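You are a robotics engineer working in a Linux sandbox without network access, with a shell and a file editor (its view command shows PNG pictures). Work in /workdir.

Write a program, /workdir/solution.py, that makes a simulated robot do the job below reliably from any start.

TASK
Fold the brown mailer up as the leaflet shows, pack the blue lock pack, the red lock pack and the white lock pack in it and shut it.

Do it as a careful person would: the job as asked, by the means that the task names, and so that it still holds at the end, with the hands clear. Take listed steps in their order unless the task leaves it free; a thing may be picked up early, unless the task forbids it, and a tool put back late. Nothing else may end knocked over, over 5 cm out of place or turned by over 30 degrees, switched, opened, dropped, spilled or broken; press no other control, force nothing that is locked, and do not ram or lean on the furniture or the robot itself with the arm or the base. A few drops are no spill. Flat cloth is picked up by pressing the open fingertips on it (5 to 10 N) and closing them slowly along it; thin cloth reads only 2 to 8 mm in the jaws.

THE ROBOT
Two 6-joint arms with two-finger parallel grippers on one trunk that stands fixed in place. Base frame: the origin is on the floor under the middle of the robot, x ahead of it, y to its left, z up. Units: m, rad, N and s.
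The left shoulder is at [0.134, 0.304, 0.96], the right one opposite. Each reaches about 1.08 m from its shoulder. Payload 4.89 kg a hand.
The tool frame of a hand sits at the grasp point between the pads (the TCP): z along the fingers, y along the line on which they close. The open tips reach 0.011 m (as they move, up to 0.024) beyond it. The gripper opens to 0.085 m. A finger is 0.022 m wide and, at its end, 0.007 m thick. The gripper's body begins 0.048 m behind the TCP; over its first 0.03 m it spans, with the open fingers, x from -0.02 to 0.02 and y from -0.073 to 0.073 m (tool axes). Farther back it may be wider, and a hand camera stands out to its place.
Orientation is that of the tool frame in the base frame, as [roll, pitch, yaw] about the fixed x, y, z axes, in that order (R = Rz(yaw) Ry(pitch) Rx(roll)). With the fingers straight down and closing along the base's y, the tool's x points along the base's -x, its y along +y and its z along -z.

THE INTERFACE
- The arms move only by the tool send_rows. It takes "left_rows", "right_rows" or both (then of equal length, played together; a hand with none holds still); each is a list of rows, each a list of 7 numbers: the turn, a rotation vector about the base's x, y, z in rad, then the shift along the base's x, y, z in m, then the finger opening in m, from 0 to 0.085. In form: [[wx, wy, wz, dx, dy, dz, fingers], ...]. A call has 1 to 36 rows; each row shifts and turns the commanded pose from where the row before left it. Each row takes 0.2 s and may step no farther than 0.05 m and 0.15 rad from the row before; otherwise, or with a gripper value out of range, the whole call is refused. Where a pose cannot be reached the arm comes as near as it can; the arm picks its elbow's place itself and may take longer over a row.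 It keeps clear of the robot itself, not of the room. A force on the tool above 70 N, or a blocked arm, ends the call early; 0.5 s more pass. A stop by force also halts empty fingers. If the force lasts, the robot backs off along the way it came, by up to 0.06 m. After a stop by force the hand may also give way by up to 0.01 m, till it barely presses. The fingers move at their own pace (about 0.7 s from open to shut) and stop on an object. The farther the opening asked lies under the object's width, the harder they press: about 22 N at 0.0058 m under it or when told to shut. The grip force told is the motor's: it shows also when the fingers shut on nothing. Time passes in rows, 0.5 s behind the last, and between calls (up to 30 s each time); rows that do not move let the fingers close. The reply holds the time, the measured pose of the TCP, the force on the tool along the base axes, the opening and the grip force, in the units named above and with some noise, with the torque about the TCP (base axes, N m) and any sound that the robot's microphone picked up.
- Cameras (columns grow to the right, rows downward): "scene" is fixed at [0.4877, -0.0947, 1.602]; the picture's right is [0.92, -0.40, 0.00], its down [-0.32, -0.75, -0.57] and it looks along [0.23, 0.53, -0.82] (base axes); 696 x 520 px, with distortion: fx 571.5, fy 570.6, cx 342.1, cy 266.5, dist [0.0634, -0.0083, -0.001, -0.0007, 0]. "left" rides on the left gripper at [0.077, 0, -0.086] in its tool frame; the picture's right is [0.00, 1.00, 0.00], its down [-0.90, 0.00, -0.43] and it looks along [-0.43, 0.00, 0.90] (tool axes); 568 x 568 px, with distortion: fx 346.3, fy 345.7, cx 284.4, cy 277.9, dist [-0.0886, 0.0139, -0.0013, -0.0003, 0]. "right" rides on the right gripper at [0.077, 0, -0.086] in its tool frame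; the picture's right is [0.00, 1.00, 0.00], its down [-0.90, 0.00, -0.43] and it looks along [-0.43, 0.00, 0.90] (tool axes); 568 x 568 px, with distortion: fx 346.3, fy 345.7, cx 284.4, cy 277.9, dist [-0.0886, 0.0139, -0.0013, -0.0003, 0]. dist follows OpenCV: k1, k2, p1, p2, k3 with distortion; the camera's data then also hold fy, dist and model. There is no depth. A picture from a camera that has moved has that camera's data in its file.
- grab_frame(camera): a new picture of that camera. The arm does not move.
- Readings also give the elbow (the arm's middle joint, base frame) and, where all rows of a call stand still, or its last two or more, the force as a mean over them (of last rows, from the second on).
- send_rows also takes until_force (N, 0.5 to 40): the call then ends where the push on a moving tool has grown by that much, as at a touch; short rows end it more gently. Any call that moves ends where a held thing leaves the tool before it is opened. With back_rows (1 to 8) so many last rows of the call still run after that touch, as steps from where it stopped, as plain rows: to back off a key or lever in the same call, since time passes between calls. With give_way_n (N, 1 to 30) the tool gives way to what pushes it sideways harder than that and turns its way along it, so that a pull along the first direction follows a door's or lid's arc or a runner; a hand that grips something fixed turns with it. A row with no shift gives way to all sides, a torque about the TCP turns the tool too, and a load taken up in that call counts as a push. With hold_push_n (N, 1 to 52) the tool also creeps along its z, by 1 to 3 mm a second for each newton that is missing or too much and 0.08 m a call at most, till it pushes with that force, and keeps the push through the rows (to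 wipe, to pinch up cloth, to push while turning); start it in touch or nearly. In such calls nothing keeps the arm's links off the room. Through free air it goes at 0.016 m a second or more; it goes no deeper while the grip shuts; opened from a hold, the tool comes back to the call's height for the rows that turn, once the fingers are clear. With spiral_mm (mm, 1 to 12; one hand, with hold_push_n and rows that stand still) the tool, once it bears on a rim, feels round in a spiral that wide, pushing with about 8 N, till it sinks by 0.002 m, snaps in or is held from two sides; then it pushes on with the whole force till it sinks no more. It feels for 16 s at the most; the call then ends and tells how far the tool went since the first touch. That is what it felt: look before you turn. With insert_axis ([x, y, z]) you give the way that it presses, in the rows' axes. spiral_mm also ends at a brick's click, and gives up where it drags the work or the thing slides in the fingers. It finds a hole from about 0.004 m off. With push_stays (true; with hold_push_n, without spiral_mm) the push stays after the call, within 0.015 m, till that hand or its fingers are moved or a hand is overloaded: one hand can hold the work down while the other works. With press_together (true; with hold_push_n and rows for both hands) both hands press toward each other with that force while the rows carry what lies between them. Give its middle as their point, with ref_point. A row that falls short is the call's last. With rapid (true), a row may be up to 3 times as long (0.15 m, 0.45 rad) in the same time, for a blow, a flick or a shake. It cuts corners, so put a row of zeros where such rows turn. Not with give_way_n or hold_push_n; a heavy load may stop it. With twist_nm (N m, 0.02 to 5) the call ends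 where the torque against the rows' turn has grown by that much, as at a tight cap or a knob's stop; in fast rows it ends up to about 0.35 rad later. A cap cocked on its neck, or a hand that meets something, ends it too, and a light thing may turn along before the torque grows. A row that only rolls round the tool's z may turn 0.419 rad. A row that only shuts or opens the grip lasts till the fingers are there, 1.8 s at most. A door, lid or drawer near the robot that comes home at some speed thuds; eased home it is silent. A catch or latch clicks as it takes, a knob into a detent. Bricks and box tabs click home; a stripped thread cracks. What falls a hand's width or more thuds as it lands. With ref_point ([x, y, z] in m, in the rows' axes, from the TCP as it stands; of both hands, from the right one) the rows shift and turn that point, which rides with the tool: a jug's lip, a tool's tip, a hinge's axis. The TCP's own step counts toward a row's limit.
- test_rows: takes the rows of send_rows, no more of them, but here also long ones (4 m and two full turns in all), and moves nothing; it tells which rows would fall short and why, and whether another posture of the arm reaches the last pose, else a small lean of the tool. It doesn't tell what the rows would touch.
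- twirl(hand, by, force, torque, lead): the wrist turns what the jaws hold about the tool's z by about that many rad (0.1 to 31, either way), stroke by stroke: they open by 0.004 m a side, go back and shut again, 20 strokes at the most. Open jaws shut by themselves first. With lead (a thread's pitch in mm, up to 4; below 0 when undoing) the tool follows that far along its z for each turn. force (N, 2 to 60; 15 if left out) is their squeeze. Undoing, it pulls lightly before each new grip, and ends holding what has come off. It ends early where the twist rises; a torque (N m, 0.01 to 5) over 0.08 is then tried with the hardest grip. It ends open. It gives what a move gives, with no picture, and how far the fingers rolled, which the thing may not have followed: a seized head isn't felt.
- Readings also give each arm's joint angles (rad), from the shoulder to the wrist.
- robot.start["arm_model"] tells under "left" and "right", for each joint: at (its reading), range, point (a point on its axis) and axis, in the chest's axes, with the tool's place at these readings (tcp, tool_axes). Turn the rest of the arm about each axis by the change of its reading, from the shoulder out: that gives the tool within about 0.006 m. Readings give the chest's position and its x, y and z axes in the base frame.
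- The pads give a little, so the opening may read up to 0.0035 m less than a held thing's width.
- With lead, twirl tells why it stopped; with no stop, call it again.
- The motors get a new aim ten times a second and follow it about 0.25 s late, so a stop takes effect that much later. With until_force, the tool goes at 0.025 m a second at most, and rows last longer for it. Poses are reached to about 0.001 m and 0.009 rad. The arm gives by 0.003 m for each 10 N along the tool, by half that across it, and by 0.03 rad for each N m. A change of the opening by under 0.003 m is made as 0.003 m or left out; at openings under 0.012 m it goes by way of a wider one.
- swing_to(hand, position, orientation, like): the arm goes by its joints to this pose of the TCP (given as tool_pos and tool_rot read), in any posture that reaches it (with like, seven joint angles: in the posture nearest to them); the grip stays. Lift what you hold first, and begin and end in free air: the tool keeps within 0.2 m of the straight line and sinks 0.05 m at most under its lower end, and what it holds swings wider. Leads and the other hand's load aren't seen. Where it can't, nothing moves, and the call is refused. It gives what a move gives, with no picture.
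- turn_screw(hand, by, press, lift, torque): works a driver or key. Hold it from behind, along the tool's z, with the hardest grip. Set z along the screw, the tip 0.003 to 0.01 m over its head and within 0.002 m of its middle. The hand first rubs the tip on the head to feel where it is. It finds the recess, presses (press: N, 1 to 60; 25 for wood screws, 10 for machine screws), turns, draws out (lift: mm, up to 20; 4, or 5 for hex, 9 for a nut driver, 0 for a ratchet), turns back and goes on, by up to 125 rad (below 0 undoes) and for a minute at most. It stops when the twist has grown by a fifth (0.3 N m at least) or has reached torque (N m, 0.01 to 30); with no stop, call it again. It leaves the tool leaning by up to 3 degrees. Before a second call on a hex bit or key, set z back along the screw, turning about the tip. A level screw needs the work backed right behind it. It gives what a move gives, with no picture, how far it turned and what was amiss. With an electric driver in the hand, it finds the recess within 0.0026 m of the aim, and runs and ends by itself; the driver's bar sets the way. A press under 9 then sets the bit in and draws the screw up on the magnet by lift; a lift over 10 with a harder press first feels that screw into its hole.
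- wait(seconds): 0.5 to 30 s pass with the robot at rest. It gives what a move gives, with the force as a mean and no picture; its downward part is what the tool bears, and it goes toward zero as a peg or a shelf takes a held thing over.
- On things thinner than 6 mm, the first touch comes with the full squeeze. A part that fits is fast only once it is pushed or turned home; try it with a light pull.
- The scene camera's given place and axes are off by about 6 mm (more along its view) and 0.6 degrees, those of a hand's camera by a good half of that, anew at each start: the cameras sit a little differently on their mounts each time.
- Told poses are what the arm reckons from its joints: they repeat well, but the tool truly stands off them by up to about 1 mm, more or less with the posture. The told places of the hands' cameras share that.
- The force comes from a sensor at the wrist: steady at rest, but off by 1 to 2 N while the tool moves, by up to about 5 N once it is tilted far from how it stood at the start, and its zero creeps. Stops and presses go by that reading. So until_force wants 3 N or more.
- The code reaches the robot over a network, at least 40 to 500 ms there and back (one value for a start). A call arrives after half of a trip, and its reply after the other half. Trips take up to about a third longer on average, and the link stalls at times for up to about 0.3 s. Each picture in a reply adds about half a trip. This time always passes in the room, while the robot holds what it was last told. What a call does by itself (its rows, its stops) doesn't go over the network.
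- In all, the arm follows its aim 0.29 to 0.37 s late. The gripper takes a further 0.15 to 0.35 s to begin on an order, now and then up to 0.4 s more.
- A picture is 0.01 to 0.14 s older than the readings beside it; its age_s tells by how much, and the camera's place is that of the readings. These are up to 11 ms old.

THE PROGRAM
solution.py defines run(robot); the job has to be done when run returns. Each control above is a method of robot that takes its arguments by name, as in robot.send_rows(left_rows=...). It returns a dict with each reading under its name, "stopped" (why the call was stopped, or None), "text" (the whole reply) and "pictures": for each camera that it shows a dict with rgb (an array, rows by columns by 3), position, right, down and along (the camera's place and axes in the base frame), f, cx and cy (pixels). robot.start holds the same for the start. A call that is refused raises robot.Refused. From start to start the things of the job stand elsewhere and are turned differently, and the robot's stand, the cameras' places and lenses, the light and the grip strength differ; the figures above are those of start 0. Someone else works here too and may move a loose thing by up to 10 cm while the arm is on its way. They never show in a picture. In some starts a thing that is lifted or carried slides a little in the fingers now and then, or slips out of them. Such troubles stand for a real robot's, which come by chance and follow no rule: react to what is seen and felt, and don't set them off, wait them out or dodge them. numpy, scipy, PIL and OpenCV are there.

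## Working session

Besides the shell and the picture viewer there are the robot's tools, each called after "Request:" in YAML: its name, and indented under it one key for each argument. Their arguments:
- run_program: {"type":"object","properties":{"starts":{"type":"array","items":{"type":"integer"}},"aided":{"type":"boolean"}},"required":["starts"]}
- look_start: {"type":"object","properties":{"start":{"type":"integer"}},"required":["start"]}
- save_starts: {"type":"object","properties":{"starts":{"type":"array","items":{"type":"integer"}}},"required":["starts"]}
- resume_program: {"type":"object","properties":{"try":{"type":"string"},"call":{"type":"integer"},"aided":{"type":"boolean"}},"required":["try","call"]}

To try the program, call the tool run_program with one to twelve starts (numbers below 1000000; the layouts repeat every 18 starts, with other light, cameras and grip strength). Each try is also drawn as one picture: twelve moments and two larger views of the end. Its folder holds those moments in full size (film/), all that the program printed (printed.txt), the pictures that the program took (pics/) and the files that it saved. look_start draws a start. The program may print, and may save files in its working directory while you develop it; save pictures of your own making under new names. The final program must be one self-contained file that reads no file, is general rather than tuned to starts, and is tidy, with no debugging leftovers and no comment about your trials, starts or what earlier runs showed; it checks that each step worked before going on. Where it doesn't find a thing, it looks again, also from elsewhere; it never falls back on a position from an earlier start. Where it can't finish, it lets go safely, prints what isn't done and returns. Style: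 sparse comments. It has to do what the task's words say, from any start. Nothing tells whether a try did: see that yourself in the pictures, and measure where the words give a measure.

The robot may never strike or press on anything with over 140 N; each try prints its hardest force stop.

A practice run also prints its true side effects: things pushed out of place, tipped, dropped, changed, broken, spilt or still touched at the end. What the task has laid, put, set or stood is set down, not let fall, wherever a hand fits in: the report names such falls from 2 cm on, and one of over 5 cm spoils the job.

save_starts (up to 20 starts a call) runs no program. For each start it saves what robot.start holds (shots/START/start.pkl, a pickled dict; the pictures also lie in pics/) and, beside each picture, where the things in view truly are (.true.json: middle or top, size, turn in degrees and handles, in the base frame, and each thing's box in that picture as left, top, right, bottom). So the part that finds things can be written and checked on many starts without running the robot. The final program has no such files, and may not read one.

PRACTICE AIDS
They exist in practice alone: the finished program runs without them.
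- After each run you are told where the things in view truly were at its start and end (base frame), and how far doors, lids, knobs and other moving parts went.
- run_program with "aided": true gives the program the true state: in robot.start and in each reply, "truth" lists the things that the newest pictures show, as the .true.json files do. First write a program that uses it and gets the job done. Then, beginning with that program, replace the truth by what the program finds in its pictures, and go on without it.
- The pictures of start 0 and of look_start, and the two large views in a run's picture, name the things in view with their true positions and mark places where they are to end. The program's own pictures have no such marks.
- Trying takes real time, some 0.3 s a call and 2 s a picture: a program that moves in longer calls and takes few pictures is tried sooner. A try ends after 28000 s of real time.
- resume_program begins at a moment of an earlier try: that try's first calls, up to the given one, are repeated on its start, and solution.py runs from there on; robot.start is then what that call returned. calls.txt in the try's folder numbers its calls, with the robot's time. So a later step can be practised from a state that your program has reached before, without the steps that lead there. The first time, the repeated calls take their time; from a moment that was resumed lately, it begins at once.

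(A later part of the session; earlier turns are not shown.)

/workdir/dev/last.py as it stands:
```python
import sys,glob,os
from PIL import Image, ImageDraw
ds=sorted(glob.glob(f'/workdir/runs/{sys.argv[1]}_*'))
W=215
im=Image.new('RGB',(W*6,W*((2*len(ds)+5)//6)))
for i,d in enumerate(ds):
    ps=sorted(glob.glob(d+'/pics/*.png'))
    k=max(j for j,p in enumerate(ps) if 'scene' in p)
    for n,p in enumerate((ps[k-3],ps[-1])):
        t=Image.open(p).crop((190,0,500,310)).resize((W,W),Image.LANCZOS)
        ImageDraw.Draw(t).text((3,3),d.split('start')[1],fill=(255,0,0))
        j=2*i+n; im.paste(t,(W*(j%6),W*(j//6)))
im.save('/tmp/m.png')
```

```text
truly, parts that move: brown mailer right front ear turns from 90 (shut) to 0 (open) degrees: -0 at the start, -65 to 159.7 on the way, 89.5 at the end; brown mailer right inner wall turns from 90 (shut) to 0 (open) degrees: 0 at the start, 0 to 108.9 on the way, 85.4 at the end; brown mailer right wall top turns from 90 (shut) to 0 (open) degrees: 0 at the start, 0 to 94 on the way, 93.7 at the end; brown mailer right outer wall turns from 90 (shut) to 0 (open) degrees: -0 at the start, -0 to 91.1 on the way, 89.4 at the end; brown mailer front wall turns from 90 (shut) to 0 (open) degrees: 0 at the start, 0 to 156.6 on the way, 89.3 at the end; brown mailer left front ear turns from 90 (shut) to 0 (open) degrees: -0 at the start, -65 to 159.1 on the way, 89.4 at the end; brown mailer left inner wall turns from 90 (shut) to 0 (open) degrees: 0 at the start, 0 to 108.8 on the way, 84.6 at the end; brown mailer right back ear turns from 90 (shut) to 0 (open) degrees: 0 at the start, -68.7 to 159.9 on the way, 89.4 at the end
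The mailer is folded, packed and shut.

start 987656: the program ran to its end; ended at 1309 s after 487 calls; force stops 0; side effects: none; picture: runs/062_start987656/film.png
truly, at the start (base frame, m): brown mailer middle [0.789, -0.205, 0.741], turned -125.0 degrees; blue lock pack middle [1.004, -0.103, 0.751], turned 36.0 degrees; brown mailer inside top [0.792, -0.207, 0.743], turned -125.0 degrees; red lock pack middle [0.552, -0.335, 0.751], turned -66.0 degrees; white lock pack middle [0.692, -0.456, 0.751], turned 51.0 degrees; brown mailer left front ear middle [0.792, -0.08, 0.741], turned to -0.0 degrees (shut 90.0, open 0.0); brown mailer front wall middle [0.732, -0.165, 0.741], turned to 0.0 degrees (shut 90.0, open 0.0); black rotor middle [0.447, -0.496, 0.749], turned -123.0 degrees; brown mailer right front ear middle [0.673, -0.252, 0.741], turned to -0.0 degrees (shut 90.0, open 0.0); brown mailer left outer wall middle [0.853, -0.113, 0.741], turned to -0.0 degrees (shut 90.0, open 0.0); round metal liner middle [0.532, -0.595, 0.748], turned -135.0 degrees; brown mailer left wall top middle [0.868, -0.091, 0.741], turned to 0.0 degrees (shut 90.0, open 0.0); brown mailer left inner wall middle [0.883, -0.07, 0.741], turned to 0.0 degrees (shut 90.0, open 0.0); brown mailer right inner wall middle [0.695, -0.34, 0.741], turned to 0.0 degrees (shut 90.0, open 0.0); brown mailer right outer wall middle [0.725, -0.297, 0.741], turned to -0.0 degrees (shut 90.0, open 0.0); white baffle ring middle [0.358, -0.599, 0.746], turned -135.0 degrees
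truly, at the end (base frame, m): brown mailer middle [0.722, -0.194, 0.741], turned -120.0 degrees; brown mailer inside top [0.726, -0.196, 0.743], turned -120.0 degrees; brown mailer left wall top middle [0.765, -0.12, 0.788], turned to 94.7 degrees (shut 90.0, open 0.0); brown mailer right wall top middle [0.68, -0.268, 0.788], turned to 93.9 degrees (shut 90.0, open 0.0); brown mailer lid middle [0.723, -0.194, 0.786], turned to 91.5 degrees (shut 90.0, open 0.0); brown mailer left lid wing middle [0.76, -0.129, 0.77], turned to 97.7 degrees (shut 90.0, open 0.0); brown mailer right lid wing middle [0.686, -0.259, 0.77], turned to 97.6 degrees (shut 90.0, open 0.0); brown mailer left outer wall middle [0.766, -0.117, 0.765], turned to 89.4 degrees (shut 90.0, open 0.0); brown mailer left inner wall middle [0.763, -0.123, 0.765], turned to 84.4 degrees (shut 90.0, open 0.0); brown mailer right front ear middle [0.657, -0.254, 0.764], turned to 89.3 degrees (shut 90.0, open 0.0); brown mailer right inner wall middle [0.682, -0.264, 0.765], turned to 85.2 degrees (shut 90.0, open 0.0); brown mailer right outer wall middle [0.678, -0.271, 0.765], turned to 89.4 degrees (shut 90.0, open 0.0); brown mailer front wall middle [0.682, -0.171, 0.765], turned to 89.3 degrees (shut 90.0, open 0.0); brown mailer tuck flap middle [0.684, -0.172, 0.764], turned to 87.9 degrees (shut 90.0, open 0.0); brown mailer back wall middle [0.762, -0.217, 0.765], turned to 91.2 degrees (shut 90.0, open 0.0); black rotor middle [0.447, -0.496, 0.749], turned -123.0 degrees
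truly, parts that move: brown mailer left front ear turns from 90 (shut) to 0 (open) degrees: -0 at the start, -57.3 to 157.9 on the way, 89.4 at the end; brown mailer front wall turns from 90 (shut) to 0 (open) degrees: 0 at the start, 0 to 153.8 on the way, 89.3 at the end; brown mailer right front ear turns from 90 (shut) to 0 (open) degrees: -0 at the start, -57.3 to 106.6 on the way, 89.3 at the end; brown mailer left outer wall turns from 90 (shut) to 0 (open) degrees: -0 at the start, -0.1 to 90.7 on the way, 89.4 at the end; brown mailer left wall top turns from 90 (shut) to 0 (open) degrees: 0 at the start, 0 to 99.4 on the way, 94.7 at the end; brown mailer left inner wall turns from 90 (shut) to 0 (open) degrees: 0 at the start, 0 to 109.2 on the way, 84.4 at the end; brown mailer right inner wall turns from 90 (shut) to 0 (open) degrees: 0 at the start, 0 to 105.1 on the way, 85.2 at the end; brown mailer right outer wall turns from 90 (shut) to 0 (open) degrees: -0 at the start, -0 to 92.6 on the way, 89.4 at the end
The mailer is folded, packed and shut.
```

```bash
cd /workdir; python3 dev/last.py 062; cmp solution.py dev/bak7/solution_061.py && echo same; grep -nE "open\(|pickle|truth|import os|imwrite|\.save" solution.py; grep -n "print(" solution.py; cat runs/06[12]_*/printed.txt | cut -c1-70 | sed -E 's/(blue|red|white)/X/g; s/(left|right) hand/H/g' | sort | uniq -c
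```

```text
same
1800:                print(f'{name}: {trouble}')
1806:                print(f'looking again: {trouble}')
1818:        print('The mailer is folded, packed and shut.')
1822:        print(f'Stopped: {trouble}. Not done:', ', '.join(undone))
     24 The mailer is folded, packed and shut.
      1 move the X pack out of the way: the X pack is not in the fingers
      1 move the X pack out of the way: the X pack is out of reach
      2 pack the X lock pack: the H was stopped on its way: stoppe
      1 pack the X lock pack: the H was stopped on its way: stopped
      2 pack the X lock pack: the H was stopped on its way: stopped 
      1 pack the X lock pack: the H was stopped: stopped in row 2
      5 pack the X lock pack: the X pack is not in the fingers
```

View /tmp/m.png

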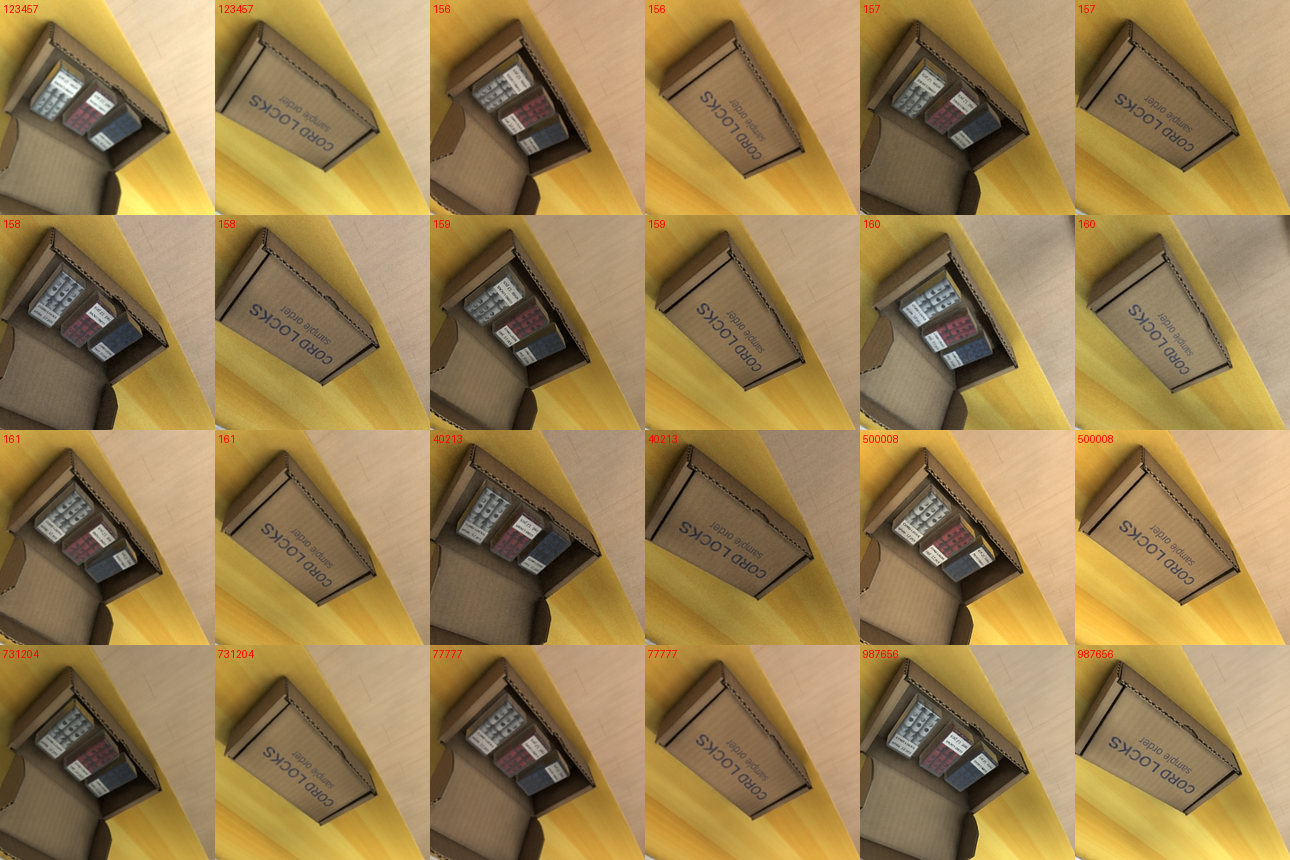

